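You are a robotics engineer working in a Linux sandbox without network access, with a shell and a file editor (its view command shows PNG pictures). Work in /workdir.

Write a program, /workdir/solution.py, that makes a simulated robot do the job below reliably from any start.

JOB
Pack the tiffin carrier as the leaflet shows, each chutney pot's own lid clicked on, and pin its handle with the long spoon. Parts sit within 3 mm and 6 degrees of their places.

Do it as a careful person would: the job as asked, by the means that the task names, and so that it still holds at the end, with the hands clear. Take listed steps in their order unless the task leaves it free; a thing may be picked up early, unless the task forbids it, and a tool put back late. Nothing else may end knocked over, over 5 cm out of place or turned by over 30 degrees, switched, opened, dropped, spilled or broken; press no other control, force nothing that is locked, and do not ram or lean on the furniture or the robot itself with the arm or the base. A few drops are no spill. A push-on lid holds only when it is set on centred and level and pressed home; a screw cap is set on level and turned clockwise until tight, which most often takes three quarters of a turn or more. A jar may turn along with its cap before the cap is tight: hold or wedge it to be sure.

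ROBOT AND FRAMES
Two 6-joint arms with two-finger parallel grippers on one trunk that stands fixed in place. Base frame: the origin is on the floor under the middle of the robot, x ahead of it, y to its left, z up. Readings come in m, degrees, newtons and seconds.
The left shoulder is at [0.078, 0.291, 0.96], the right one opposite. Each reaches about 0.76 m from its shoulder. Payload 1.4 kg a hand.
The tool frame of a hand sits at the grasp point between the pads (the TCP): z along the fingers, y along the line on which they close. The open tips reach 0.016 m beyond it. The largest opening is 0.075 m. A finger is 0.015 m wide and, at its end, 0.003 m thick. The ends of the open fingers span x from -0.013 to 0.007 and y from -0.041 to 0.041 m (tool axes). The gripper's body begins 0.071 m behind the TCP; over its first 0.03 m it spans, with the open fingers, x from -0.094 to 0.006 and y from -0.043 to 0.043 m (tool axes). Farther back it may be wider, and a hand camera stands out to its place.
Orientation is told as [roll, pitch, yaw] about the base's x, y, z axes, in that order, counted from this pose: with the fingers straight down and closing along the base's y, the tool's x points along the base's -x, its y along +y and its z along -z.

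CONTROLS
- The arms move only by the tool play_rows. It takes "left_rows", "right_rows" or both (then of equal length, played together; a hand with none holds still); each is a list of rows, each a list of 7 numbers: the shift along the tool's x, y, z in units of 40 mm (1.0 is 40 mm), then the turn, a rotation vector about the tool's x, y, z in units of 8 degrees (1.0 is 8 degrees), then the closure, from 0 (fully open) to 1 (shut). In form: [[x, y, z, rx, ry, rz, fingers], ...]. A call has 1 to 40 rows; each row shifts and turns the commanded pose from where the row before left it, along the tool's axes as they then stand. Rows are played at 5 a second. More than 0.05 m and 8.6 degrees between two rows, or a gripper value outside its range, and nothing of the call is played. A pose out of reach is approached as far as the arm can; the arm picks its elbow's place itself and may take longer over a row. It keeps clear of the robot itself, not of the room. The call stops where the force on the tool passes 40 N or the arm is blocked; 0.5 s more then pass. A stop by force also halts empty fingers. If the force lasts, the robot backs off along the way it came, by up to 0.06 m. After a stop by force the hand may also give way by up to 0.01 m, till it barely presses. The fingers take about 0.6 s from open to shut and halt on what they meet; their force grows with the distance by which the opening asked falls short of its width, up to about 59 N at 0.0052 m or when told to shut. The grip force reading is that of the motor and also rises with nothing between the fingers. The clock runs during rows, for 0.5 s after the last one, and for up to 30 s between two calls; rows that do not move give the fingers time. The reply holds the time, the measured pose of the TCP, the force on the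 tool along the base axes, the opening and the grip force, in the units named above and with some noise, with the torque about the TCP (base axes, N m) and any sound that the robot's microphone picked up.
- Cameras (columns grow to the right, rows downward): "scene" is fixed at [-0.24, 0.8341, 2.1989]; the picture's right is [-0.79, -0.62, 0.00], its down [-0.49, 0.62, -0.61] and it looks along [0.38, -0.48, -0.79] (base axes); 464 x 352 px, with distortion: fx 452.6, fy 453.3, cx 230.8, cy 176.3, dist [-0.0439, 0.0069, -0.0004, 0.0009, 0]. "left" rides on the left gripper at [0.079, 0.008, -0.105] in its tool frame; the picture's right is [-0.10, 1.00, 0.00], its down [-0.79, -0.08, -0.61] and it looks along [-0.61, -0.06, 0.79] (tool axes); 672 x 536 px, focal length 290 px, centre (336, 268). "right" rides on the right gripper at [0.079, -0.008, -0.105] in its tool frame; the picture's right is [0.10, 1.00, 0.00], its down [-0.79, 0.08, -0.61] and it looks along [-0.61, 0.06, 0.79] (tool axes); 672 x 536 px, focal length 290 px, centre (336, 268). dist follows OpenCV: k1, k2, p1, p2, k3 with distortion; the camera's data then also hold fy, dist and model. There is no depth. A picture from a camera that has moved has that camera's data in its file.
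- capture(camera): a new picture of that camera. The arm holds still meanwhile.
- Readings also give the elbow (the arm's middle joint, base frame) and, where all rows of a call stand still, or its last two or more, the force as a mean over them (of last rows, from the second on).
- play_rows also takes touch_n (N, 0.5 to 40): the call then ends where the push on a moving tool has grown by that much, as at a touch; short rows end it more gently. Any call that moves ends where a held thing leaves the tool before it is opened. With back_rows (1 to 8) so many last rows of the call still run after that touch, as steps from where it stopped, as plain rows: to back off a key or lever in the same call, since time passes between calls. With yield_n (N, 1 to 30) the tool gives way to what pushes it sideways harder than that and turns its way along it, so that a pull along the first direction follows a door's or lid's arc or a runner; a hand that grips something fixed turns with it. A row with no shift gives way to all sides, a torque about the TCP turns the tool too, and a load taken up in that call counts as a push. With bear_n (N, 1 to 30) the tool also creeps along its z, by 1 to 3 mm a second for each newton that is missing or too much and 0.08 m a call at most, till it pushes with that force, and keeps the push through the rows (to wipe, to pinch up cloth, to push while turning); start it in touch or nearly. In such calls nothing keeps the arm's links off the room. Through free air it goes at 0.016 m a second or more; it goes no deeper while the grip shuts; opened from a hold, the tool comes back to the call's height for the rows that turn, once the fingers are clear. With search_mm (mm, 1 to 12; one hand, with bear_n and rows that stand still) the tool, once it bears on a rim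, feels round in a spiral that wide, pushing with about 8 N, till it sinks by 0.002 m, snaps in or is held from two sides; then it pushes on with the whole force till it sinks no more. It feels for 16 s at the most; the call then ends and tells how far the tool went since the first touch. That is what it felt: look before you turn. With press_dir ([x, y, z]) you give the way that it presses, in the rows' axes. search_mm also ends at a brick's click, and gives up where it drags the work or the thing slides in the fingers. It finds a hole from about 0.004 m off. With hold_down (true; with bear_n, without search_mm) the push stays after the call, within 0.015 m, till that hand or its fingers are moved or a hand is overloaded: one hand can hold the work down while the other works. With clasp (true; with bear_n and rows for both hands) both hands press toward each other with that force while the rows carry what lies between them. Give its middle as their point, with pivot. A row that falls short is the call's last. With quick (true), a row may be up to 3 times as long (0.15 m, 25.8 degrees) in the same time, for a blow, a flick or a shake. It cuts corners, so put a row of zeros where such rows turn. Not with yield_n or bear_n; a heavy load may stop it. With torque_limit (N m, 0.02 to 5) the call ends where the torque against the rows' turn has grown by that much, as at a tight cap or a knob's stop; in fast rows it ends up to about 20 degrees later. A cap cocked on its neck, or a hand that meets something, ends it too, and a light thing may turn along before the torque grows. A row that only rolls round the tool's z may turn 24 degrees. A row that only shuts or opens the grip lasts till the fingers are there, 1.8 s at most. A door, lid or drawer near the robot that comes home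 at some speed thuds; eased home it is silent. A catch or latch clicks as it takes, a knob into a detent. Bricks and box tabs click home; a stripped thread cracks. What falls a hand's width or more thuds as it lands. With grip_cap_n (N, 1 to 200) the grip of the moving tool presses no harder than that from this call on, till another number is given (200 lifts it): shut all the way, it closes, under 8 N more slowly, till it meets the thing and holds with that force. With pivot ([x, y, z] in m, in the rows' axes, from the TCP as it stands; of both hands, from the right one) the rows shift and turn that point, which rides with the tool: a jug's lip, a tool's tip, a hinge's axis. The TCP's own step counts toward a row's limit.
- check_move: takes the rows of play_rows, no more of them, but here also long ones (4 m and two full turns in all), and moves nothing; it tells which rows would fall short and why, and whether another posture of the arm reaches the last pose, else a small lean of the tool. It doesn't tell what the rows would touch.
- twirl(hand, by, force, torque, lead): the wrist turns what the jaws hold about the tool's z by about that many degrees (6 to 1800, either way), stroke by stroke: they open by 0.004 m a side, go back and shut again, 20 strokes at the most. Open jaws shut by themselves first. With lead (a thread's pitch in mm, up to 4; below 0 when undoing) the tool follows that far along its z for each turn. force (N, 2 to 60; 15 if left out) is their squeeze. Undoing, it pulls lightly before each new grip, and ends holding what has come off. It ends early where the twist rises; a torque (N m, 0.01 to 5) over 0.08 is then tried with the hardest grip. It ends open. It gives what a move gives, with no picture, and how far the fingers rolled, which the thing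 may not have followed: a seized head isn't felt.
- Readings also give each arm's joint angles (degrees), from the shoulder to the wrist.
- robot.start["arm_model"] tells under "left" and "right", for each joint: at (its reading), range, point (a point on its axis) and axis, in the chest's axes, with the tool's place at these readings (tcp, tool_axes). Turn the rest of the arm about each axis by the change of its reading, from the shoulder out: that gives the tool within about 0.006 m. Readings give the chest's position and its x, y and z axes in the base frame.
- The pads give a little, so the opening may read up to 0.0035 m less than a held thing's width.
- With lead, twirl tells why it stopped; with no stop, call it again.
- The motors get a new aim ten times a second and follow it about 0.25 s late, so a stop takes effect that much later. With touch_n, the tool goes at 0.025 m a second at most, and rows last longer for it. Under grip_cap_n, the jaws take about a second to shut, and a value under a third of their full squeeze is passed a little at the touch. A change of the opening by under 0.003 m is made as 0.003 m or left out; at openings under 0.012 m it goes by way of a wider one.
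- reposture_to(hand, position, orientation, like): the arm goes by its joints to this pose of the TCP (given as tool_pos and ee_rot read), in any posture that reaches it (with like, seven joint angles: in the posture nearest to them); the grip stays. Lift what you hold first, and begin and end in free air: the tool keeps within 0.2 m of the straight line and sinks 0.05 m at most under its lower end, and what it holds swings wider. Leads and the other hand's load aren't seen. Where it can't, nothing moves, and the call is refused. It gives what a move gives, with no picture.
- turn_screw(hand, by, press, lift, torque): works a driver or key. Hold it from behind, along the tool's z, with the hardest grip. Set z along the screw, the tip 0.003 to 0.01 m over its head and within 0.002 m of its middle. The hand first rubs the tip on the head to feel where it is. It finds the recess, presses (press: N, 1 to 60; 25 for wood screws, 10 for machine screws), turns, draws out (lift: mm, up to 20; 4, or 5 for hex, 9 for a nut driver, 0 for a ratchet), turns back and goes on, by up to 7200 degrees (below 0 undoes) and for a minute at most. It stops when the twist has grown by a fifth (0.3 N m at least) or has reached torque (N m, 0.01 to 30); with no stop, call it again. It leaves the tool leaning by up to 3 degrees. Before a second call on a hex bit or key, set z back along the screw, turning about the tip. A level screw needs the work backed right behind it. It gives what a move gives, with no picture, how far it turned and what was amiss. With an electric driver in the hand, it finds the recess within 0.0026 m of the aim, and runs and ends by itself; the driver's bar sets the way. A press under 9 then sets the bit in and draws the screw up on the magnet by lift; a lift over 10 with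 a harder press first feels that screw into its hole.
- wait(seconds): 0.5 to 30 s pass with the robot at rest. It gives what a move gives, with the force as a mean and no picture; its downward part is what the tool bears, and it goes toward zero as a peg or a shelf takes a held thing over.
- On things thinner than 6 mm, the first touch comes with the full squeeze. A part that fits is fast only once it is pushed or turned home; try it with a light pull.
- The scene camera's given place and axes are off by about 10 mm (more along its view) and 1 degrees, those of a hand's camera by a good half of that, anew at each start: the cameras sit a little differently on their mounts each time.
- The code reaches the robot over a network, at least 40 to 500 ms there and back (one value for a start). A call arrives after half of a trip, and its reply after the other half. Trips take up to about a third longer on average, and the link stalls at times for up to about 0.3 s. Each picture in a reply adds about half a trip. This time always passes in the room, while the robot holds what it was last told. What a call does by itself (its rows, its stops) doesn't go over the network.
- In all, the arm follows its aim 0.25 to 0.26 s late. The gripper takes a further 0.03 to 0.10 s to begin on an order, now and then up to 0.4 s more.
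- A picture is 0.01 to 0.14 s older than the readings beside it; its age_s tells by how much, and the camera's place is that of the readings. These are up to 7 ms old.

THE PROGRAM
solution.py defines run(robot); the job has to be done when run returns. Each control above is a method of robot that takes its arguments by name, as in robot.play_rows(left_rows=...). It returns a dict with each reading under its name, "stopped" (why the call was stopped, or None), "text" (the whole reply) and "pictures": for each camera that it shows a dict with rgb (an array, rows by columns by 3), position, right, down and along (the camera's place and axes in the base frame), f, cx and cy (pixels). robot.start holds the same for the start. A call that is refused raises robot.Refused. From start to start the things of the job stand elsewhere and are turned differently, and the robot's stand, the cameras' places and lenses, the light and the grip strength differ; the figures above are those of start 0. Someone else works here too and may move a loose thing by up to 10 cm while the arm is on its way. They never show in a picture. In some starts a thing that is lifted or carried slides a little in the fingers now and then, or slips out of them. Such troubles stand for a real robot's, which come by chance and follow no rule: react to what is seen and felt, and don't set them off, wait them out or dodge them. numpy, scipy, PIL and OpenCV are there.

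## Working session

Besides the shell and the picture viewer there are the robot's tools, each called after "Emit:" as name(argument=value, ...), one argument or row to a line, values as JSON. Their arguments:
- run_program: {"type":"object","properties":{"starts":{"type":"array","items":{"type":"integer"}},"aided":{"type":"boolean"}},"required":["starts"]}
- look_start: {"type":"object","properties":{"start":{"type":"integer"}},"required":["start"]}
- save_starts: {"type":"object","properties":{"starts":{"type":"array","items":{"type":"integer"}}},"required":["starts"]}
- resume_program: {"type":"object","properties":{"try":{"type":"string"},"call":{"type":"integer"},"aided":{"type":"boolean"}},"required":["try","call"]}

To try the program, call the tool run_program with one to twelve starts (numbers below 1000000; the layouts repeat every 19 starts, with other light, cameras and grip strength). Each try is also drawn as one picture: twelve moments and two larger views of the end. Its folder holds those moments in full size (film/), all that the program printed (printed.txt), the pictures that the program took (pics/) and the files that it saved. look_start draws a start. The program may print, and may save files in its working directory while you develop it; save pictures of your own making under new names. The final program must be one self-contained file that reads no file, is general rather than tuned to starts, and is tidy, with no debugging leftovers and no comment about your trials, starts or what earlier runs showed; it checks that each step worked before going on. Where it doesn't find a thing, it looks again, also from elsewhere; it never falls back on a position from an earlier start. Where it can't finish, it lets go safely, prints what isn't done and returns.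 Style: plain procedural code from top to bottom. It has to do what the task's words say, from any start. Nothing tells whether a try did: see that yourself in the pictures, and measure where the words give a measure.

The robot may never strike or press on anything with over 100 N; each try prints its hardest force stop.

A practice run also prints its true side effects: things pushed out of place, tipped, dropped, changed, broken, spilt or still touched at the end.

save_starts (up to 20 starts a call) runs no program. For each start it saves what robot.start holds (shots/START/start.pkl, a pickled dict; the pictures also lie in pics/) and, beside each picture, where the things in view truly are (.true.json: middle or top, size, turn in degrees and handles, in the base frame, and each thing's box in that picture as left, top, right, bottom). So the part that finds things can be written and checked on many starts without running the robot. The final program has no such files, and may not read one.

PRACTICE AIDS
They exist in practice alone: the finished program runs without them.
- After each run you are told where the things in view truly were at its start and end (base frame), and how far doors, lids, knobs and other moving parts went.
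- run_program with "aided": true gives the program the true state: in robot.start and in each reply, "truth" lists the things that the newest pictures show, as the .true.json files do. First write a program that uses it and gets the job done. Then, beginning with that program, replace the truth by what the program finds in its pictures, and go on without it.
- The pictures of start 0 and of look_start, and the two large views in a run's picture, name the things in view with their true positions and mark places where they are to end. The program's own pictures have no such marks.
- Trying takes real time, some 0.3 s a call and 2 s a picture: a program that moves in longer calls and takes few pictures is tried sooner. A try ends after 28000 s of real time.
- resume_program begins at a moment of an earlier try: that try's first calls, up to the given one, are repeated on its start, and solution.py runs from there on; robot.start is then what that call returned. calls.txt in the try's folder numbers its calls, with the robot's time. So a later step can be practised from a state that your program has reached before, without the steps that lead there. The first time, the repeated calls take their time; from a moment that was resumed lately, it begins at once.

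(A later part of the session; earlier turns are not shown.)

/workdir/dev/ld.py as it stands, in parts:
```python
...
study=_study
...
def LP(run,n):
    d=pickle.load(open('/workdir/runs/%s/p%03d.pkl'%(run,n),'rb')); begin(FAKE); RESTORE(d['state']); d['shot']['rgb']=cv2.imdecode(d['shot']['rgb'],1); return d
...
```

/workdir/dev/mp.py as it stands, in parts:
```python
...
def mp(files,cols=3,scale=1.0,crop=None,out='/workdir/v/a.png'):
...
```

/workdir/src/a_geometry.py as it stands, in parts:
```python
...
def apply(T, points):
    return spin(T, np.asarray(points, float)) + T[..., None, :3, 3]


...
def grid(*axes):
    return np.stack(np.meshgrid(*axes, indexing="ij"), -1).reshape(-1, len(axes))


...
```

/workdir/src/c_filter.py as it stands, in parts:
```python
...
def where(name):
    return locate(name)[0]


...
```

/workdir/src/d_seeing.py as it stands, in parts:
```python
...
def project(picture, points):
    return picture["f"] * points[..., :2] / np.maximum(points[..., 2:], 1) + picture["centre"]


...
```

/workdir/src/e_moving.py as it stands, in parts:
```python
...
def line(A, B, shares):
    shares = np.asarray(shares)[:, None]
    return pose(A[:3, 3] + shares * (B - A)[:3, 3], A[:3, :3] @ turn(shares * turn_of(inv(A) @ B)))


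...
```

```bash
cd /workdir; cat src/h_job.py
```

```text
# ---------------------------------------------------------------- taking and placing


def watch(robot, hand, name):
    """Takes a picture to learn where the thing is now, and gives the move up if anything has been moved."""
    if not look(robot, hand, name):
        raise RuntimeError(f"something was moved during the work on the {name}")


def gripping(hand, name):
    width = style_of(name)["width"]
    return max(0.8, 0.8 * width - 2) < arms[hand]["opening"] < width + 4


def note_grip(hand, name, hold):
    """From now on the thing, centred by the fingers, moves with the hand."""
    if frames[name]["on"] is None:
        frames[name]["home"] = where(name)
    centring = pose(-(inv(where(hand)) @ where(name) @ hold)[1, 3] * where(hand)[:3, 1])
    put(name, centring @ where(name), [1, 0.3, 0.7, 1.5, 2, 2], hand, where(hand) @ pose(10 * Z))
    arms[hand].update(holds=name, bears=style_of(name)["weight"])


def note_release(hand, base, spot):
    """The thing has come down level from where it was let go, and from now on moves with the base."""
    name = arms[hand]["holds"]
    off = inv(where(base) @ spot) @ where(name)
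    spread = [1.5, 1.5, 1.5, 1, 1, 1] if base and len(style_of(name)["stops"]) > 1 else [2, 2, 0.3, 0.3, 0.3, 2]
    put(name, where(base) @ spot @ nudge(np.r_[off[:2, 3], 0, 0, 0, yaw_of(off)]), spread, base)
    arms[hand].update(holds=None, bears=0)


def stops_ahead(name):
    """If a thing is already on the line that leads to its place: the stops that it has yet to be lined up at."""
    if name not in PLACES:
        return []
    (base, offset), style = PLACES[name], style_of(name)
    off = (inv(where(base)) @ where(name))[:3, 3] - offset
    along = off @ style["axis"]
    if norm(off - along * style["axis"]) > 12 or not -15 < along < style["stops"][0] + 10:
        return []
    return style["stops"][max(0, sum(stop > along + 2 for stop in style["stops"]) - 1):]


def take(robot, hand, name, hold):
    """Grips a thing with the tool at this pose of its frame, and lifts it into the open unless it is nearly in place."""
    style = style_of(name)
    room = hand_gap(hand, (where(name) @ hold)[None], style["width"], obstacles(hand, [name]))[0]
    opening = style["width"] + np.clip(room, 4, 18)
    grip(robot, hand, opening)
    way = inv(where(name)) @ way_out(hand, where(name) @ hold)
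    travel(robot, hand, where(name) @ way[-1])
    watch(robot, hand, name)
    follow(robot, hand, where(name) @ way[:3:-1])
    if room < 12:
        watch(robot, hand, name)
        settle(robot, hand, where(name) @ way[3], (1, 1, 3))
    slide(robot, hand, where(name) @ hold)
    watch(robot, hand, name)
    settle(robot, hand, where(name) @ hold, (1.1, 1.1, 1.1))
    grip(robot, hand, 0, style["force"])
    if not gripping(hand, name):
        grip(robot, hand, opening)
        frames[name]["lost"] = True
        raise RuntimeError(f"the fingers missed the {name}")
    note_grip(hand, name, hold)
    if not stops_ahead(name):
        follow(robot, hand, where(hand) @ inv(hold) @ way[1:])
        look(robot, hand)
    LOG("in hand", name, (inv(where(hand)) @ where(name) @ hold)[:3, 3], turn_of(inv(where(hand)) @ where(name) @ hold))  #D


def place(robot, hand, base, spot):
    """Brings what the hand holds to a spot of the base's frame, lining it up by sight before each narrow passage."""
    name = arms[hand]["holds"]
    style, near = (style_of(name), stops_ahead(name)) if base else (USUAL, [])
    stops, watchers = pose(np.outer(near or style["stops"], style["axis"])), [hand, OTHER[hand]] if style["view"] else [hand]
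    options, troubles = releases(hand, name, where(base) @ spot, (inv(where(name)) @ where(hand))[None])
    if near:
        troubles += norm(turn_of(inv(where(name)) @ where(base) @ spot @ options) / 15, axis=1)**2
    LOG("release", name, turn_of(options[troubles.argmin()]).round(), "%.2f" % troubles.min(), near)  #D

    def tool(T):
        return where(base) @ spot @ T @ options[troubles.argmin()] @ inv(where(name)) @ where(hand)

    def line_up(stop):
        for watcher in watchers:
            watch(robot, watcher, name)
        ends = apply(inv(where(hand)) @ where(name), grid(np.array([-1, 1]) * frames[name]["size"][1], [0], [8]))
        settle(robot, hand, tool(stop), 0.75 + 0.7 * np.abs(spin(where(base), style["axis"])), ends)
        CHECK(robot, "lined up", name)  #D

    if not near:
        if style["entry"]:
            way = line(stops[0], pose(style["entry"]), np.r_[0, 0, np.linspace(0, 1, 14)])
        else:
            way = inv(where(base) @ spot) @ way_out(hand, tool(stops[0])) @ inv(tool(pose())) @ where(base) @ spot
        travel(robot, hand, tool(way[-1]))
    if style["view"]:
        travel(robot, OTHER[hand], viewpoint(OTHER[hand], (where(name) + where(base) @ spot)[:3, 3] / 2, *style["view"]))
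    if near:
        slide(robot, hand, pose(Z * max(0, (tool(stops[0]) - where(hand))[2, 3])) @ where(hand), 2.5, free=False)
        slide(robot, hand, tool(stops[0]), 2.5)
    else:
        for watcher in watchers:
            watch(robot, watcher, name)
        CHECK(None, "top", name)  #D
        follow(robot, hand, tool(way[:1:-1]), free=False)
    if not base:
        slide(robot, hand, tool(stops[1]), 2.5, free=False)
        slide(robot, hand, where(hand), free=False)
        return
    line_up(stops[0])
    for k in range(1, len(stops)):
        for attempt in range(4):
            if attempt or k > 1:
                line_up(stops[k - 1])
            slide(robot, hand, tool(stops[k]), 2.5, free=False)
            lag = (where(hand) - tool(stops[k]))[:3, 3] @ spin(where(base), style["axis"])
            LOG("lag %.1f" % lag, stops[k][:3, 3], (where(hand) - tool(stops[k]))[:3, 3])  #D
            if lag < 2.5:
                break
            slide(robot, hand, tool(stops[k - 1]), 2.5, free=False)
        else:
            raise RuntimeError(f"the {name} does not go in")


def let_go(robot, hand, base, spot):
    """Opens the fingers as far as there is room and draws the hand up into the open."""
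    name = arms[hand]["holds"]  #D
    width = style_of(arms[hand]["holds"])["width"]
    room = hand_gap(hand, where(hand)[None], width, obstacles(hand))[0]
    grip(robot, hand, width + np.clip(room, 3, 14))
    note_release(hand, base, spot)
    CHECK(robot, "opened", name)  #D
    follow(robot, hand, way_out(hand, where(hand))[1:])


def press(robot, hand, name):
    """Presses a cap in its middle, harder and harder, till it clicks."""
    grip(robot, hand, 14)
    options = where(name) @ pose(9.4 * Z, facing(*grid(range(0, 360, 10), [0, 10, 20]).T)) @ pose(-16 * Z)
    T = inv(where(name)) @ options[np.argmin(trouble(hand, options, name, 80) + options[:, 2, 2])]
    way = inv(where(name)) @ way_out(hand, where(name) @ T)
    travel(robot, hand, where(name) @ way[-1])
    follow(robot, hand, where(name) @ way[:2:-1])
    watch(robot, hand, name)
    settle(robot, hand, where(name) @ pose(4 * Z) @ T, (1.2, 1.2, 2))
    slide(robot, hand, where(name) @ T, 2, free=False)
    for force in range(4, 33, 4):
        reply = follow(robot, hand, np.array([where(name) @ T] * 3), False, np.linspace(force - 3, force, 3))
        LOG("press", force, (where(hand) - where(name) @ T)[:3, 3], arms[hand]["force"])  #D
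        if any(sound in str(reply.get("heard")) for sound in ("snap", "click")):
            frames[PLACES[name][0]]["kind"] = "closed pot"
            break
    follow(robot, hand, np.array([where(name) @ T] * 8), False, np.linspace(force, 0, 8))
    follow(robot, hand, where(name) @ way[1:])


def inspect(robot, hand, name):
    """Looks at a thing that was just packed: from where the hands are, and at a small one from above too."""
    look(robot, hand, name)
    if style_of(name)["view"]:
        look(robot, OTHER[hand], name)
    else:
        for heading in (-50, 0):
            travel(robot, hand, viewpoint(hand, np.r_[where("carrier")[:2, 3], where(name)[2, 3]], heading, 0, 240, 0.15))
            look(robot, hand, name)
    CHECK(None, "inspected", name)  #D


# ---------------------------------------------------------------- the job

MOST_TRIES = 10
MOST_TRIES = 4  #D


def free_hand(robot, hand):
    """Clears up after a mishap: notes what has slipped out, backs into the open and puts down what is still held."""
    name = arms[hand]["holds"]
    if name:
        grip(robot, hand, 0, style_of(name)["force"])
    if name and not gripping(hand, name):
        put(name, nudge(np.r_[where(name)[:2, 3], TRAY, 0, 0, yaw_of(where(name))]), [1] * 6)
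        frames[name]["lost"], name = True, None
        arms[hand].update(holds=None, bears=0)
    if name and stops_ahead(name):
        (base, offset), style = PLACES[name], style_of(name)
        axis, first = spin(where(base), style["axis"]), where(base) @ pose(offset + style["stops"][0] * style["axis"])
        slide(robot, hand, pose(axis * ((first - where(name))[:3, 3] @ axis)) @ where(hand), 2.5, free=False)
    if clearance(hand, where(hand)[None], obstacles(hand))[0] < 10:
        follow(robot, hand, way_out(hand, where(hand))[1:])
    if name:
        rest(robot, OTHER[hand])
        place(robot, hand, None, frames[name]["home"])
        let_go(robot, hand, None, frames[name]["home"])


def do_step(robot, name, base, spot):
    hand = "right" if name in ON_TRAY["right"] else "left"
    for side in SIDE:
        free_hand(robot, side)
    for thing in "carrier", base, name:
        if thing and frames[thing]["lost"]:
            return seek(robot, hand, thing)
    rest(robot, OTHER[hand])
    take(robot, hand, name, choose_grip(hand, name, where(base) @ spot))
    place(robot, hand, base, spot)
    let_go(robot, hand, base, spot)
    if frames[name]["kind"] == "cap":
        watch(robot, hand, name)
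        press(robot, hand, name)
    if base:
        inspect(robot, hand, name)
    else:
        look(robot, hand)
    MARK(name)  #D


def in_place(name, base, spot, slack):
    """Whether a thing was last seen at its spot; a cap also has to have clicked."""
    frame, off = frames[name], inv(where(base) @ spot) @ where(name)
    if frame["lost"] or frame["on"] != base:
        return False
    if name == "carrier":
        return norm(off[:3, 3]) < 30 and abs(yaw_of(off)) < 10
    if frame["kind"] == "cap":
        return frames[base]["kind"] == "closed pot"
    if frame["kind"] == "pot" and any(frames[other]["on"] == name for other in THINGS):
        return True
    return norm(off[:3, 3] * [1, 1, 0.3]) < slack


def steps_left(steps, tries):
    """The things that are not in place, leaving out what has been checked and then covered."""
    names = list(steps)
    covered = max([0] + [k for k, name in enumerate(names) if style_of(name)["view"] and frames[name]["on"] == "carrier"])
    return [name for name in names[covered:] if not in_place(name, *steps[name], min(3, 1.7 + 0.2 * tries[name]))]


def pack(robot, steps):
    """Does the first step that is left, again and again, till none is or one keeps failing."""
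    tries = dict.fromkeys(steps, 0)
    while (left := steps_left(steps, tries)) and tries[left[0]] < MOST_TRIES:
        tries[left[0]] += 1
        LOG("STEP", left[0], tries[left[0]])  #D
        try:
            do_step(robot, left[0], *steps[left[0]])
        except (RuntimeError, robot.Refused) as mishap:
            print("Mishap:", mishap)
            LOG("MISHAP", mishap)  #D
    return left


def run(robot):
    begin(robot.start)
    survey(robot)
    gap = (middle_of("right") + middle_of("left"))[1] / 2 + 15
    handy = nudge(np.array([middle_of("right")[0] - 88, np.clip(0, gap - 25, gap + 25), TABLE, 0, 0, -80]))
    frames["carrier"]["handy"] = handy; MARK("surveyed")  #D
    left = pack(robot, {"carrier": (None, handy), **{name: (base, pose(offset)) for name, (base, offset) in PLACES.items()}})
    for hand in SIDE:
        try:
            free_hand(robot, hand)
            rest(robot, hand)
        except (RuntimeError, robot.Refused) as mishap:
            print("Mishap:", mishap)
    print("Not in place: " + ", ".join(left) if left else "The carrier is packed and pinned.")
```

```bash
cd /workdir/dev; ls; cat build.py; cat ed.py; cat ld.py; cat sm.py; cat t12.py; cat r1.py
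```

```text
an5.py
an7.py
an8.py
b_shapes_param.py
base0.py
build.py
cam.py
cams.pkl
cams1.pkl
dbg.py
e1.py
e2.py
e3.py
e4.py
e5.py
e6.py
e7.py
e8.py
ed.py
ev.py
feas.py
fing.py
fing2.py
fit1.py
fit2.py
kin.py
kin2.py
lay.py
ld.py
leaf.py
lg.py
ly.py
mont.py
mp.py
off.py
ov.py
par.json
r1.py
shapefit.py
sm.py
t1.py
t10.py
t11.py
t12.py
t13.py
t14.py
t15.py
t16.py
t17.py
t2.py
t3.py
t4.py
t5.py
t6.py
t7.py
t8.py
t9.py
vis0.py
x1.py
x2.py
z.py
#!/usr/bin/env python3
"""build.py [final] | [exp.py [state.pkl]]"""
import sys,glob,base64,zlib
src=''.join(open(f).read() for f in sorted(glob.glob('/workdir/src/[a-z]_*.py')))
if sys.argv[1:]==['final']:
    src=''.join(l for l in src.splitlines(True) if not l.rstrip().endswith('#D'))
    while '\n\n\n\n' in src: src=src.replace('\n\n\n\n','\n\n\n')
else:
    if len(sys.argv)>2: src+='\nSAVED=%r\n'%base64.b64encode(zlib.compress(open(sys.argv[2],'rb').read()))+'def RESUME(robot):\n    begin(robot.start if "left_tool_pos" in robot.start else FAKE); RESTORE(pickle.loads(zlib.decompress(base64.b64decode(SAVED))))\nFAKE={h+k:v for h in ("left","right") for k,v in dict(_tool_pos=[.3,0,.95],_ee_rot=[0,0,0],_opening=.075,_force=[0,0,0]).items()}\n'
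    if len(sys.argv)>1: src+=open(sys.argv[1]).read()
    src+=open('/workdir/dev/dbg.py').read()
compile(src,'s','exec'); open('/workdir/solution.py','w').write(src); print(len(src.splitlines()),'lines')
def sub(f,a,b):
    f='/workdir/src/'+f if '/' not in f else f
    s=open(f).read(); assert s.count(a)==1,(f,a,s.count(a)); open(f,'w').write(s.replace(a,b))
def cut(f,a,b,new):
    f='/workdir/src/'+f if '/' not in f else f
    s=open(f).read(); i=s.index(a); j=s.index(b,i+1) if b else len(s); open(f,'w').write(s[:i]+new+s[j:])
import glob,pickle,cv2,numpy as np,os
src=''.join(open(f).read() for f in sorted(glob.glob('/workdir/src/[a-z]_*.py')))
if 'def run(' not in src: src+='\ndef run(r): pass\n'
os.chdir('/tmp')
exec(src+open('/workdir/dev/dbg.py').read())
VERB=[False]
def LOG(*a,file=None):
    if VERB[0]: print(*a)
study=_study
FAKE={h+k:v for h in ("left","right") for k,v in dict(_tool_pos=[.3,0,.95],_ee_rot=[0,0,0],_opening=.075,_force=[0,0,0],_finger_force=0).items()}
def LP(run,n):
    d=pickle.load(open('/workdir/runs/%s/p%03d.pkl'%(run,n),'rb')); begin(FAKE); RESTORE(d['state']); d['shot']['rgb']=cv2.imdecode(d['shot']['rgb'],1); return d
def LM(run,tag):
    begin(FAKE); RESTORE(pickle.load(open('/workdir/runs/%s/m_%s.pkl'%(run,tag),'rb')))
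import sys,glob,re
# sm.py RUNNO : one summary per start
for d in sorted(glob.glob('/workdir/runs/%s_*'%sys.argv[1])):
    L=open(d+'/log.txt').read().split('\n'); print('##',d.split('/')[-1],[l for l in L if '=====' in l][-1])
    steps={}; last={}; moved={}; lost={}; cur='survey'; ev=[]
    for l in L:
        if m:=re.match(r'\d+ STEP (.*) (\d+)',l): steps[m[1]]=int(m[2]); cur=m[1]
        if 'CHECK inspected' in l:
            for m in re.finditer(r'(\w+) true\((\S+) (\S+) (\S+) t(\S+)\)',l): last[m[1]]=[float(v) for v in m.groups()[1:]]
        if m:=re.match(r'\d+ +MOVED (\D+) ',l): moved[m[1]]=moved.get(m[1],0)+1
        if m:=re.match(r'(\d+) +LOST (\D+) (still|found)',l): lost.setdefault(m[2],[]).append(m[1]+m[3][0])
        if 'MISHAP' in l or ('!!' in l and 'snap' not in l) or 'Error' in l: ev.append('%s{%s}'%(l.replace('MISHAP ','')[:130],cur))
    G=dict(fiid=(26.2,-26.2),seid=(-26.2,-26.2),thid=(26.2,26.2),foid=(-26.2,26.2),repo=(0,30),grpo=(0,-30),reca=(0,30),grca=(0,-30),fiva=(28.6,-16.5),seva=(-28.6,-16.5),thva=(0,33),spo=(18.3,0))
    if last: print('  err',' '.join('%s:%.1f'%(k,((v[0]-G.get(k,(0,0))[0])**2+(v[1]-G.get(k,(0,0))[1])**2)**.5)+('/t%d'%v[3] if v[3]>2 else '') for k,v in last.items()))
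    print('  retries',{k:v for k,v in steps.items() if v>1},'snaps',sum('snap' in l for l in L),'moved',moved,'lost',{k:v if len(v)<5 else v[:2]+[len(v)]+v[-1:] for k,v in lost.items()})
    for e in ev[:int(sys.argv[2]) if sys.argv[2:] else 8]: print('   ',e)
from ld import *
import ld,re
n=int(re.findall(r'pic (\d+) left[^\n]*\n\d+ in hand first tier',open('/workdir/runs/015_start0/log.txt').read())[0])
d=LP('015_start0',n); study('left',d['shot']); h='left'; name='first tier'
G=where('carrier')@pose(PLACES[name][1]); o,t=releases(h,name,G,(inv(where(name))@where(h))[None]); T=G@pose([0,-55,18])@o[t.argmin()]@inv(where(name))@where(h)
print(angles_for(h,where(h)),angles_for(h,T),where(h)[:3,3],T[:3,3],where(name)[:3,3]); pts=obstacles(h)
for z in range(0,200,30): print(z,clearance(h,(pose(z*Z)@T)[None],pts),angles_for(h,pose(z*Z)@T),clearance(h,(pose(z*Z)@where(h))[None],pts),angles_for(h,pose(z*Z)@where(h)))
VERB[0]=True; ld.drive=lambda r,h,p: print(pose_at(h,p)[::4,:3,3].T.round())
import time; t=time.time(); travel(None,h,T); travel(None,h,T); print(time.time()-t)


def run(robot):
    RESUME(robot)
    left = pack(robot, {"carrier": (None, frames["carrier"]["handy"]), **{name: (base, pose(offset)) for name, (base, offset) in PLACES.items()}})
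    print(left)
```

```bash
cd /workdir/dev; cat dbg.py 2>/dev/null; cat lg.py; cat t8.py; cat t13.py; cat t17.py; cat lay.py; cat t4.py; ls ../runs | tail -30; df -h /workdir | tail -1
```

```text
# ---- dev only
import pickle, time, traceback, base64, zlib
np.set_printoptions(precision=2, suppress=True, linewidth=250)
DEV = dict(calls=0, clock=0, pics=0, truth=None, rec=[])
KIND = {'tiffin carrier': 'carrier', 'tiffin lid': 'lid', 'carrying handle': 'handle', 'long tiffin spoon': 'spoon', 'mint chutney pot': 'green pot', 'tomato chutney pot': 'red pot', 'green pot lid': 'green cap', 'red pot lid': 'red cap', 'steel tier': 'tier', 'idli': 'idli', 'vada': 'vada'}
def LOG(*a, file='log.txt'):
    with open(file, 'a') as f: print('%d' % DEV['calls'], *a, file=f)
def SHORT(n): return ''.join(w[:2] for w in n.split()) if ' ' in n else n[:3]
def STATE():
    return dict(arms=arms, belief=belief, frames={k: {a: b for a, b in v.items() if a not in ('edges', 'cloud', 'tubes', 'boxes', 'colour', 'radius', 'size')} for k, v in frames.items()}, calls=DEV['calls'], pics=DEV['pics'])
def RESTORE(s):
    arms.update(s['arms']); belief.update(s['belief'])
    for k, v in s['frames'].items(): frames[k].update(v)
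    DEV.update(calls=s['calls'], pics=s['pics'])
def MARK(tag):
    EVENTS.append(('mark', tag, None)); pickle.dump(EVENTS, open('events.pkl', 'wb'))
    LOG('=====', tag, 'clock', DEV['clock'], 'cpu %.0f' % time.process_time()); pickle.dump(STATE(), open('m_%s.pkl' % tag.replace(' ', '_'), 'wb'))
def DRAW(pic, rgb, k=1):
    a = (255 * (rgb[..., ::-1] / 255)**0.8).astype(np.uint8); h = pic['hand']; a = cv2.resize(a, None, fx=k, fy=k, interpolation=cv2.INTER_CUBIC)
    for n in [n for n in THINGS if frames[n]['known']]:
        e = in_sight(pic, n)
        if len(e):
            _, _, u, ac = outline(pic, e, inv(where((h, 'camera'))) @ where(n)); d = norm(offsets(pic, u, ac), axis=1)
            for p, dd in zip(u, d): cv2.circle(a, tuple(int(v) for v in ((p + .5) * k - .5) * 16), 10, (0, 255, 0) if dd < 1.3 else (0, 0, 255), -1, cv2.LINE_AA, 4)
    return np.ascontiguousarray(a[::-1, ::-1])
_study = study
def study(hand, shot, *a, **k):
    DEV['pics'] += 1; n = DEV['pics']
    if DEBUG: LOG('  found', ' '.join('%s:%s:%s:%s' % (SHORT(d[0]), *d[1:]) for d in DEBUG), file='finds.txt')
    DEBUG.clear(); s = STATE(); s = dict(s, belief={k: v for k, v in belief.items()})
    pickle.dump(dict(state=s, hand=hand, shot=dict(shot, rgb=cv2.imencode('.png', shot['rgb'])[1]), truth=DEV['truth']), open('p%03d.pkl' % n, 'wb'))
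    pic = _study(hand, shot, *a, **k)
    LOG('pic', n, hand, ' '.join('%s:%s:%s:%s' % (SHORT(d[0]), *d[1:]) for d in DEBUG)); DEBUG.clear()
    im = DRAW(pic, shot['rgb']); cv2.putText(im, '%d %s' % (n, hand), (3, 14), 0, 0.5, (0, 255, 255)); cv2.imwrite('o%03d.jpg' % n, im, [1, 92])
    return pic
CZ = dict({'closed pot': 13}, carrier=86.5, tier=23, lid=13.5, handle=33, spoon=10.2, pot=13, cap=4.7, idli=9.6, vada=10)
def CHECK(robot, tag, name):
    if DEV['truth'] is None: return
    if robot and DEV.get('extra', 1): robot.capture(camera='right' if name in ON_TRAY['right'] else 'left')
    EVENTS.append(('check', (tag, name), DEV['truth']))
    tr = DEV['truth'] or []; C = [t for t in tr if t['name'] == 'tiffin carrier']
    if not C: return
    yaw = yaw_of(where('carrier')); yaw = np.clip(yaw, C[0]['yaw'] - .5, C[0]['yaw'] + .5)
    Ci = inv(nudge(np.r_[np.array(C[0]['centre'][:2]) * 1000, 740, 0, 0, yaw])); out = []
    for n in [n for n in PLACES if n == name or (tag == 'inspected' and frames[n]['on'] and -25 < (where(n) - where(name))[2, 3] < 25)]:
        M = inv(where('carrier')) @ where(n); m = (M @ pose(CZ[frames[n]['kind']] * Z))[:3, 3]
        c = [(apply(Ci, [np.array(t['centre']) * 1000])[0], t) for t in tr if KIND.get(t['name'], '?').split()[-1] == n.split()[-1]]
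        p, t = min(c, key=lambda v: norm(v[0] - m), default=(m + 99, None))
        if norm(p - m) < 30: out.append('%s true(%.1f %.1f %.1f t%s) mine(%.1f %.1f %.1f t%.1f)' % (SHORT(n), p[0], p[1], p[2] - CZ[frames[n]['kind']], t['tilt'], m[0], m[1], m[2] - CZ[frames[n]['kind']], np.degrees(np.arccos(min(1, M[2, 2])))))
        elif n == name: out.append('%s NOTRUTH mine(%.1f %.1f %.1f)' % (SHORT(n), *M[:3, 3]))
    LOG('CHECK', tag, *out, '| C', C[0]['centre'][:2], C[0]['yaw'], C[0]['tilt'])
EVENTS = []
def WRAP(fn):
    f = globals()[fn]
    def g(*a):
        EVENTS.append((fn, a, {h: arms[h].get('opening') for h in arms})); return f(*a)
    globals()[fn] = g
for fn in ('note_joints', 'note_grip', 'note_release'): WRAP(fn)
_look = look
def look(robot, *a):
    EVENTS.append(('look', a, DEV['pics'] + 1)); return _look(robot, *a)
class REC:
    def __init__(s, r): s.r = r; s.start = r.start; s.Refused = r.Refused
    def __getattr__(s, name):
        def call(**k):
            DEV['calls'] += 1; r = getattr(s.r, name)(**k)
            if name == 'capture': DEV['truth'] = r.get('truth')
            else:
                DEV['clock'] = r.get('clock'); DEV['rec'].append((DEV['calls'], {h: arms[h]['aim'] for h in arms}, {a: b for a, b in r.items() if a not in ('pictures', 'truth')}))
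                odd = [l for l in r['text'].split('\n') if not l.startswith(('left_', 'right_', 'chest', 'clock', 'left joints', 'right joints'))]
                if r.get('stopped') or odd: LOG('!!', r.get('stopped'), odd)
            return r
        return call
_run = run
def run(robot):
    t = time.time()
    try: _run(REC(robot))
    except Exception: print(traceback.format_exc()[-700:]); LOG(traceback.format_exc())
    pickle.dump(DEV['rec'], open('rec.pkl', 'wb')); MARK('end'); print('real %.0f cpu %.0f pics %d' % (time.time() - t, time.process_time(), DEV['pics']))
import sys,re
# lg.py RUN from to [keep-regex for pic items]
run,a,b=sys.argv[1],int(sys.argv[2]),int(sys.argv[3]); keep=sys.argv[4] if len(sys.argv)>4 else None
for l in open('/workdir/runs/%s/log.txt'%run):
    m=re.match(r'(\d+) (.*)',l)
    if not m: print(l.rstrip()); continue
    if not a<=int(m[1])<=b: continue
    w=m[2].split()
    if w[0]=='pic':
        if keep: print(m[1],*w[:3],*[x for x in w[3:] if re.match(keep,x)])
    elif w[0]=='way' and len(sys.argv)<6: continue
    else: print(re.sub(r'\s+',' ',re.sub(r'(\.\d)\d(?!\d)',r'\1',re.sub(r'\| C.*','',l))).replace('[ ','[').replace(' ]',']')[:260])
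from mp import mp
from ld import *
import sys
def crops(run,ns,name,R=60,k=3,cols=4,off=10):
    ims=[]
    for m in ns:
        d=LP(run,m); h=d['hand']; pic=study(h,d['shot'],[n for n in THINGS if frames[n]['on'] or n in(name,'carrier')])
        u=project(pic,apply(inv(where((h,'camera')))@where(name),[[0,0,off]]))[0]; u=np.clip([671-u[0],535-u[1]],R,[672-R,536-R]).astype(int)
        a=DRAW(pic,d['shot']['rgb'],k); a=a[(u[1]-R)*k:(u[1]+R)*k,(u[0]-R)*k:(u[0]+R)*k].copy(); cv2.putText(a,'%d %s'%(m,h),(3,14),0,0.5,(0,255,255)); ims.append(a)
    mp(ims,cols)
if __name__=='__main__':
    crops(sys.argv[1],eval(sys.argv[2]),sys.argv[3],*map(int,sys.argv[4:]))
from mp import mp
from ld import *
import sys
# t13.py name point R k cols run:n,n run:n ...
def crop(run,m,name,pt,R,k,draw=True):
    d=LP(run,m); h=d['hand']; pic=study(h,d['shot'],[n for n in THINGS if frames[n]['on'] in SIDE or n in(name,'carrier')])
    u=project(pic,apply(inv(where((h,'camera')))@where(name),[pt]))[0]; u=np.clip([671-u[0],535-u[1]],R,[672-R,536-R]).astype(int)
    a=DRAW(pic,d['shot']['rgb'],k); a=a[(u[1]-R)*k:(u[1]+R)*k,(u[0]-R)*k:(u[0]+R)*k].copy(); cv2.putText(a,'%s %d %s'%(run[9:],m,h),(3,14),0,0.5,(0,255,255)); return a
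if __name__=='__main__':
    A=sys.argv; mp([crop(s.split(':')[0],int(n),A[1],eval(A[2]),int(A[3]),int(A[4])) for s in A[6:] for n in s.split(':')[1].split(',')],int(A[5]))
from ld import *
import sys,re
def err(d,name):
    tr=d['truth']; C=[t for t in tr if t['name']=='tiffin carrier']
    if not C: return None
    if name=='carrier': return np.array(C[0]['centre'][:2])*1000-where('carrier')[:2,3]
    yaw=np.clip(yaw_of(where('carrier')),C[0]['yaw']-.5,C[0]['yaw']+.5); Ci=inv(nudge(np.r_[np.array(C[0]['centre'][:2])*1000,740,0,0,yaw]))
    m=(inv(where('carrier'))@where(name)@pose(CZ[frames[name]['kind']]*Z))[:3,3]
    c=[apply(Ci,[np.array(t['centre'])*1000])[0]-m for t in tr if KIND.get(t['name'],'?').split()[-1]==name.split()[-1].replace('cap','pot')]
    c=min(c,key=norm,default=None); return None if c is None or norm(c)>40 else c[:2]
out={}
for r in sorted(glob.glob('/workdir/runs/%s_*'%sys.argv[1])):
    run=r.split('/')[-1]; pend=[]
    for l in open(r+'/log.txt'):
        if m:=re.match(r'\d+ +MOVED (\D+) (\S+) (\d)',l): pend.append(m.groups())
        elif (m:=re.match(r'\d+ pic (\d+)',l)) and pend:
            n=int(m[1])
            for name,u,a in pend:
                try:
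                    d=LP(run,n); held=rides_on(name,SIDE); e0=err(d,name); LP(run,n+1); e1=err(d,name)
                except FileNotFoundError: continue
                if held or e0 is None or e1 is None or run.endswith('t9') and 'red' in name: continue
                s=re.findall(SHORT(name)+r':([\d.]+)',l)[-1]; out.setdefault(name.split()[-1],[]).append((float(s)-float(u),'%s>%s e%.1f>%.1f'%(u[1:],s[1:],norm(e0),norm(e1))))
            pend=[]
for k,v in out.items(): print(k,' | '.join(x[1] for x in sorted(v)))
from ld import *
import sys; sys.path.insert(0,'/workdir'); from tools_truth import truth
def SETUP(s):
    begin(FAKE); tr=truth(s); used=set()
    for h,sd in SIDE.items(): note_joints(h,joints(h,pose([250,450*sd,1050],facing(0,5))))
    for t in tr:
        k=KIND[t['name']]; n=[n for n in THINGS if (n==k or n.split()[-1]==k) and n not in used][0]; used.add(n)
        put(n,nudge(np.r_[np.array(t['centre'][:2])*1000,740 if k=='carrier' else 744,0,0,t['yaw']]),[0]*6)
    for a,b in (('red','green'),('green','red')):
        if not frames[a+' cap']['known']: put(a+' cap',where(a+' pot')@pose([0,80,0]),[0]*6)
    return [n for n in THINGS if not frames[n]['known']]
if __name__=='__main__':
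    np.set_printoptions(precision=0)
    for s in range(19):
        m=SETUP(s); print(s,*[where(n)[:2,3] for n in ('carrier','spoon','handle','lid','red cap') if n not in m],round(yaw_of(where('carrier'))),round(yaw_of(where('spoon'))),middle_of('right')[:2],middle_of('left')[:2],'gap',round((middle_of('right')+middle_of('left'))[1]/2+15),m)
    print({k:len(frames[k]['cloud']) for k in THINGS})
from lay import *
import time
def seq(s,dx=0,dy=0,yaw=-80,ways=False):
    SETUP(s); gap=(middle_of('right')+middle_of('left'))[1]/2+15; C=nudge(np.r_[middle_of('right')[0]-88+dx,np.clip(dy,gap-25,gap+25),740,0,0,yaw]); out=[]
    for n in ['carrier',*PLACES]:
        h='right' if n in ON_TRAY['right'] else 'left'; G=C if n=='carrier' else where(PLACES[n][0])@pose(PLACES[n][1])
        try:
            hold=choose_grip(h,n,G); out.append(DEV['plan'])
            if ways:
                o,t=releases(h,n,G,hold[None]); st=style_of(n); T=G@pose(st['stops'][0]*st['axis'])@o[t.argmin()]@hold; q=arms[h]['q']
                arms[h].update(opening=st['width'],holds=n); put(n,where(h)@inv(hold),[0]*6,h); w=way_out(h,T); note_joints(h,joints(h,w[-1]))
                V=viewpoint(OTHER[h],(where(n)+G)[:3,3]/2,*st['view']); print('   reach',reach(h,w).min().round(1),'observer cam',(V@pose([79,0,-105])-G)[:3,3].round(),joints(OTHER[h],V).round())
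                arms[h].update(opening=75,holds=None); note_joints(h,q)
        except RuntimeError as e: out.append([-9]*7); print(e)
        put(n,G,[0]*6)
    return np.array(out)
if __name__=='__main__':
    VERB[0]=True; t=time.time(); seq(0,ways=True); print(time.time()-t); VERB[0]=False
    np.set_printoptions(precision=0)
    for s in (15,16,18,12):
        o=seq(s); print(s,'gap',o[:,5].clip(-9,9).round(1).tolist(),'spare',np.minimum(o[:,4],o[:,6]).astype(int))
009_start18
010_start0
010_start13
010_start15
010_start2
010_start7
010_start9
011_start15
011_start3
011_start9
012_start9
013_start0
013_start15
014_start0
014_start15
014_start18
015_start0
015_start15
015_start18
016_start0
017_start0
018_start0
019_start1
019_start12
019_start14
019_start15
019_start18
019_start3
019_start4
019_start9
/dev/vda        252G  5.3G   76G   7% /
```

```bash
cd /workdir/dev; cat ev.py; cat mp.py; grep -h '!!' ../runs/01[5-9]_*/log.txt | grep -v snap | sed 's/^[0-9]* //; s/[0-9.]\+/N/g' | cut -c1-420 | sort | uniq -c | sort -rn | head -12; grep -h 'CHECK opened ..ca' ../runs/019_*/log.txt | cut -c1-90
```

```text
from off import *
sys.path.insert(0,'/workdir'); from tools_truth import truth
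KIND={'tiffin carrier':'carrier','tiffin lid':'lid','carrying handle':'handle','long tiffin spoon':'spoon','mint chutney pot':'green pot','tomato chutney pot':'red pot','green pot lid':'green cap','steel tier':'tier','idli':'idli','vada':'vada'}
def compare(s):
    A=[];B=[];N=[]
    for t in truth(s):
        c=np.array(t['centre'][:2])*1000; ns=[n for n in THINGS if n.endswith(KIND[t['name']]) and frames[n]['known']]
        if not ns: print('missing',t['name']); continue
        n=min(ns,key=lambda n:norm(where(n)[:2,3]-c)); A.append(where(n)[:2,3]@[1,1j]); B.append(c@[1,1j]); N.append(n)
    A=np.array(A);B=np.array(B); a=A-A.mean(); b=B-B.mean(); r=(a.conj()*b).sum(); e=a*r/abs(r)-b
    return 'shift %.0f rot %.1f scale %.4f err '%(abs(A.mean()-B.mean()),np.angle(r,1),abs(r)/(abs(a)**2).sum())+' '.join('%.1f'%abs(x) for x in e)
if __name__=='__main__':
  TINT={}
  for r in sys.argv[1:]:
    C=loadrun(r); W=[]
    def cb(c,pic,D):
        W.append(belief['mean'][frames[c['hand']]['slot']].copy())
        for n in THINGS:
            if frames[n]['known']:
                e=in_sight(pic,n)
                if len(e)>20:
                    _,_,u,a=outline(pic,e,inv(where((c['hand'],'camera')))@where(n)); TINT.setdefault(n.split()[-1] if 'cap' not in n and 'pot' not in n else n,[]).append(np.median(pic['tint'][pixel(pic,u-2*a)],0))
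    twice(C,cb=cb); s=int(r.split('start')[1]); print(r,compare(s),'wobble',np.std(W[12:],0))
    for h in SIDE: print('   ',belief['mean'][arms[h]['errors']],belief['mean'][arms[h]['base']])
  for k,v in TINT.items(): print(k,np.percentile(v,[2,50,98],axis=0).T.round(2).tolist())
import sys,glob,pickle,cv2,numpy as np
def mp(files,cols=3,scale=1.0,crop=None,out='/workdir/v/a.png'):
    ims=[]
    for f in files:
        a=cv2.imdecode(pickle.load(open(f,'rb'))['rgb'],1)[::-1,::-1,::-1] if isinstance(f,str) else f
        if crop: a=a[crop[1]:crop[3],crop[0]:crop[2]]
        a=cv2.resize(np.ascontiguousarray(a),None,fx=scale,fy=scale,interpolation=cv2.INTER_CUBIC if scale>1 else cv2.INTER_AREA)
        if isinstance(f,str): cv2.putText(a,f.split('start')[-1][:-4],(3,12),0,0.45,(0,255,255))
        ims.append(a)
    h=max(a.shape[0] for a in ims); w=max(a.shape[1] for a in ims); cols=min(cols,len(ims)); W=np.zeros((h*-(-len(ims)//cols),w*cols,3),np.uint8)
    for i,a in enumerate(ims): W[h*(i//cols):h*(i//cols)+a.shape[0],w*(i%cols):w*(i%cols)+a.shape[1]]=a
    cv2.imwrite(out,W)
if __name__=='__main__':
    fs=[]
    for a in sys.argv[5:]:
        lo,hi=(a.split('-')*2)[:2]
        for i in range(int(lo),int(hi)+1): fs+=sorted(glob.glob(f'/workdir/runs/{sys.argv[1]}/c{i:03d}.pkl'))
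    mp(fs,int(sys.argv[2]),float(sys.argv[3]),None if sys.argv[4]=='-' else tuple(map(int,sys.argv[4].split(','))))
     11 !! None ['stops so far: N, the hardest at N N']
      1 !! stopped in row N (left hand): the force on the tool passed its limit at N N (the readings are from after the stop); the commanded pose is now the measured one ['stops so far: N, the hardest at N N', 'stopped in row N (left hand): the force on the tool passed its limit at N N (the readings are from after the stop); the commanded pose is now the measured one']
      1 !! None ['right hand out of reach, approached as far as the arm can: row N (row N: the arm would meet the other arm; short by N m and N degrees)', 'the right forearm leant on something, up to N N']
      1 !! None ['right hand out of reach, approached as far as the arm can: row N (row N: joint N at its end (N is at the shoulder); short by N m and N degrees)']
280 CHECK opened reca NOTRUTH mine(-0.7 27.8 64.4) | C [0.404, 0.003] -80.0 0
322 CHECK opened grca true(-2.0 -30.1 66.3 t0) mine(-2.4 -31.7 64.5 t0.2) | C [0.404, 0.00
359 CHECK opened reca NOTRUTH mine(-1.1 28.8 64.5) | C [0.405, 0.04] -81.0 0
403 CHECK opened grca true(0.9 -31.6 66.3 t0) mine(-0.3 -31.1 64.5 t0.2) | C [0.405, 0.04]
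314 CHECK opened reca true(-0.5 27.5 66.3 t0) mine(-0.6 27.5 64.5 t0.2) | C [0.362, -0.031
361 CHECK opened grca true(0.1 -30.4 66.3 t0) mine(0.6 -30.7 64.7 t0.1) | C [0.362, -0.031
266 CHECK opened reca NOTRUTH mine(-1.7 29.8 64.4) | C [0.349, -0.074] -79.0 0
314 CHECK opened grca true(-0.6 -30.4 66.3 t0) mine(0.2 -31.3 64.6 t0.0) | C [0.349, -0.07
402 CHECK opened reca NOTRUTH mine(-2.9 28.2 64.5) | C [0.402, 0.056] -77.0 0
482 CHECK opened grca true(-0.6 -30.6 66.3 t0) mine(-2.1 -30.6 64.8 t0.4) | C [0.402, 0.05
347 CHECK opened reca NOTRUTH mine(-0.5 28.2 64.6) | C [0.4, 0.032] -79.0 0
473 CHECK opened grca true(-1.4 -29.2 66.3 t0) mine(-1.2 -29.4 64.7 t0.3) | C [0.4, 0.032]
440 CHECK opened reca NOTRUTH mine(-0.9 27.5 64.5) | C [0.399, 0.005] -82.0 0
502 CHECK opened grca true(0.8 -30.4 66.3 t0) mine(1.5 -31.2 64.7 t0.3) | C [0.399, 0.005]
278 CHECK opened reca NOTRUTH mine(-0.2 29.5 64.9) | C [0.357, 0.079] -80.0 0
373 CHECK opened reca NOTRUTH mine(-157.3 258.6 6.2) | C [0.357, 0.08] -80.0 0
```

```bash
cd /workdir/dev; grep -n 'STEP spoon' ../runs/019_start12/log.txt; awk '/STEP spoon 1/{f=1} f' ../runs/019_start12/log.txt | grep -E ' pic |grip plan|lag|CHECK' | awk '{ if ($2=="pic") {s=""; for(i=5;i<=NF;i++) if ($i ~ /^(spo|han|car)/) s=s" "$i; print $1,$3,$4,s} else print substr($0,1,130)}' | head -50
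```

```text
685:627 STEP spoon 1
724:675 STEP spoon 2
743:696 STEP spoon 3
628 grip plan spoon right style/gap,spare x2 [180.   20.    0.   50.   21.2  13.1  21. ]
631 201 right  spo:0.86:1.1:3
634 202 right  spo:0.88:1.0:2
639 203 right  spo:0.78:0.6:13
642 204 right  han:0.35:0.3:2 spo:0.81:1.7:4
643 205 left  han:0.63:1.6:3 spo:0.78:0.8:4
643 CHECK top spo true(208.5 -1.2 144.8 t1) mine(208.4 0.2 145.7 t1.2) | C [0.405, 0.04] -81.0 0
645 206 right  han:0.46:0.9:2 spo:0.8:1.1:3
646 207 left  han:0.68:0.8:1 spo:0.71:1.2:3
650 CHECK lined up spo true(185.3 -0.5 146.8 t1) mine(185.3 -0.4 147.9 t0.0) | C [0.405, 0.04] -81.0 0
651 lag 4.2 [159.   0.   0.] [ 0.29 -4.23 -0.1 ]
653 208 right  han:0.46:0.5:2 spo:0.8:0.9:3
654 209 left  han:0.67:0.6:1 spo:0.71:1.0:3
657 CHECK lined up spo true(185.4 0.5 146.8 t1) mine(185.5 0.3 148.1 t0.1) | C [0.405, 0.04] -81.0 0
658 lag 4.4 [159.   0.   0.] [-0.54 -4.59  0.71]
660 210 right  han:0.51:0.8:2 spo:0.84:0.8:3
661 211 left  han:0.67:0.6:1 spo:0.75:0.4:3
667 CHECK lined up spo true(184.3 -0.4 146.8 t2) mine(185.2 0.7 147.9 t0.2) | C [0.405, 0.04] -81.0 0
668 lag 4.5 [159.   0.   0.] [ 1.28 -4.32  0.34]
670 212 right  han:0.49:0.6:2 spo:0.83:0.7:3
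671 213 left  han:0.69:0.4:1 spo:0.76:0.5:3
673 CHECK lined up spo true(185.3 -0.6 146.8 t2) mine(185.7 0.2 148.2 t0.1) | C [0.405, 0.04] -81.0 0
674 lag 4.5 [159.   0.   0.] [ 0.39 -4.51  0.59]
681 214 right  spo:0.7:2.0:3
681 CHECK top spo true(261.5 -61.5 44.8 t2) mine(263.1 -59.8 46.4 t0.7) | C [0.405, 0.04] -81.0 0
686 CHECK opened spo true(260.9 -65.5 3.8 t0) mine(262.1 -60.8 4.2 t0.3) | C [0.405, 0.04] -81.0 0
687 grip plan spoon right style/gap,spare x2 [180.   20.    0.   50.   21.3  13.   20.9]
690 215 right  spo:0.89:1.8:9
693 216 right  spo:0.89:1.6:3
697 grip plan spoon right style/gap,spare x2 [180.   20.    0.   50.   21.   13.   20.8]
700 217 right  spo:0.89:1.2:3
703 218 right  spo:0.91:0.7:3
706 219 right  spo:0.76:0.3:13
709 220 right  han:0.36:0.5:2 spo:0.82:1.4:4
710 221 left  han:0.66:1.6:3 spo:0.77:1.0:4
710 CHECK top spo true(206.7 -0.4 145.8 t1) mine(208.6 0.5 146.7 t1.0) | C [0.405, 0.04] -81.0 0
712 222 right  han:0.46:0.5:2 spo:0.77:1.1:3
713 223 left  han:0.69:0.9:1 spo:0.76:0.6:3
716 CHECK lined up spo true(183.3 -0.6 147.8 t1) mine(185.4 -0.4 148.3 t0.1) | C [0.405, 0.04] -81.0 0
717 lag 5.9 [159.   0.   0.] [ 1.09 -5.76  1.03]
719 224 right  han:0.49:1.2:2 spo:0.79:0.5:3
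720 225 left  han:0.7:0.5:1 spo:0.77:0.9:3
721 CHECK lined up spo true(183.3 -0.6 146.8 t1) mine(185.6 0.2 148.2 t0.4) | C [0.405, 0.04] -81.0 0
722 lag 5.5 [159.   0.   0.] [ 1.2  -5.36  2.25]
724 226 right  han:0.51:0.7:1 spo:0.81:0.5:3
725 227 left  han:0.7:0.5:1 spo:0.77:0.5:3
728 CHECK lined up spo true(183.3 -0.6 146.8 t2) mine(185.9 0.3 147.9 t0.1) | C [0.405, 0.04] -81.0 0
729 lag 5.4 [159.   0.   0.] [ 1.11 -5.28  1.19]
731 228 right  han:0.45:0.8:1 spo:0.8:0.4:3
732 229 left  han:0.69:0.7:1 spo:0.77:0.6:3
```

```bash
cd /workdir/dev; cat > oj.py <<'E'
import sys,cv2
from mp import mp
# oj.py cols scale run:n,n ...
A=sys.argv; mp([cv2.imread('/workdir/runs/%s/o%03d.jpg'%(s.split(':')[0],int(n))) for s in A[3:] for n in s.split(':')[1].split(',')],int(A[1]),float(A[2]))
E
python3 oj.py 2 1 019_start12:4,201,206,207
```

```text
(no output)
```

View /workdir/v/a.png

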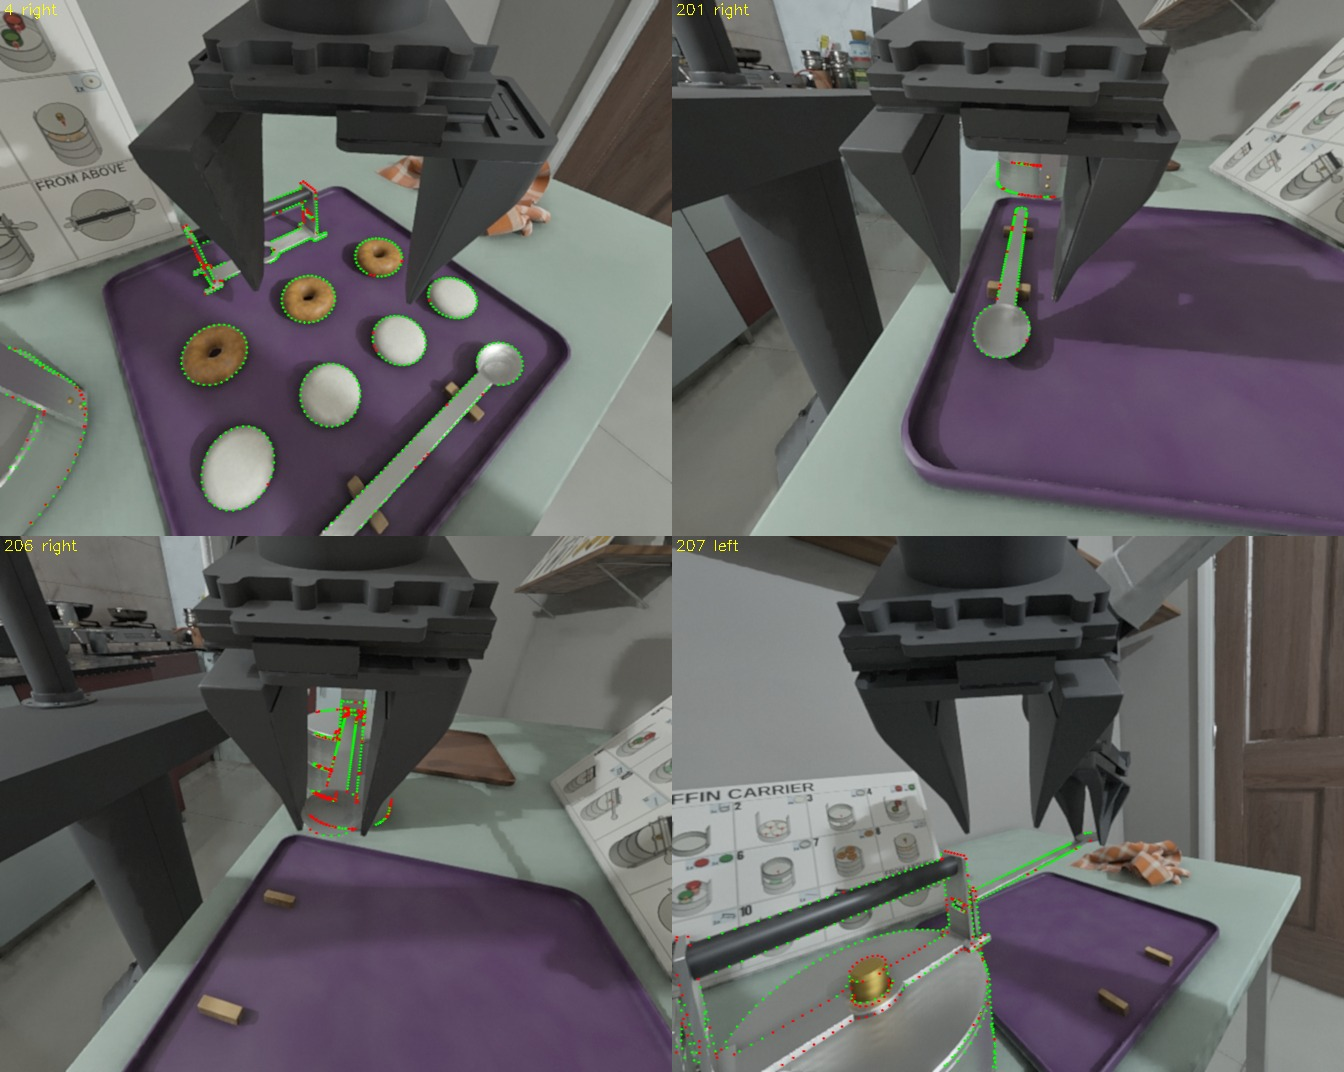

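```bash
cd /workdir/dev; cat > t18.py <<'E'
from mp import mp
from ld import *
import re
ims=[]
for s in (1,3,4,9,12,14,15,18):
    run='019_start%d'%s
    t=open('/workdir/runs/%s/log.txt'%run).read(); m=re.search(r'STEP spoon 1.*?pic (\d+)',t,re.S); n=int(m[1]) if m else 22
    d=LP(run,n); h=d['hand']; pic=study(h,d['shot']); k=5
    P=grid(np.arange(-20,20,1/k),np.arange(-115,115,1/k),[10.5])[:,[1,0,2]]
    u=project(pic,apply(inv(where((h,'camera')))@where('spoon'),P)).reshape(40*k,230*k,2).astype(np.float32)
    a=cv2.remap(np.ascontiguousarray(d['shot']['rgb'][...,::-1]),u,None,cv2.INTER_CUBIC)
    for x in range(-110,111,10): cv2.line(a,((x+115)*k,0),((x+115)*k,14),(0,255,255)); cv2.putText(a,str(x),((x+115)*k+2,12),0,0.35,(0,255,255))
    ims.append(a[:150])
mp(ims,1)
E
python3 t18.py
```

```text
(no output)
```

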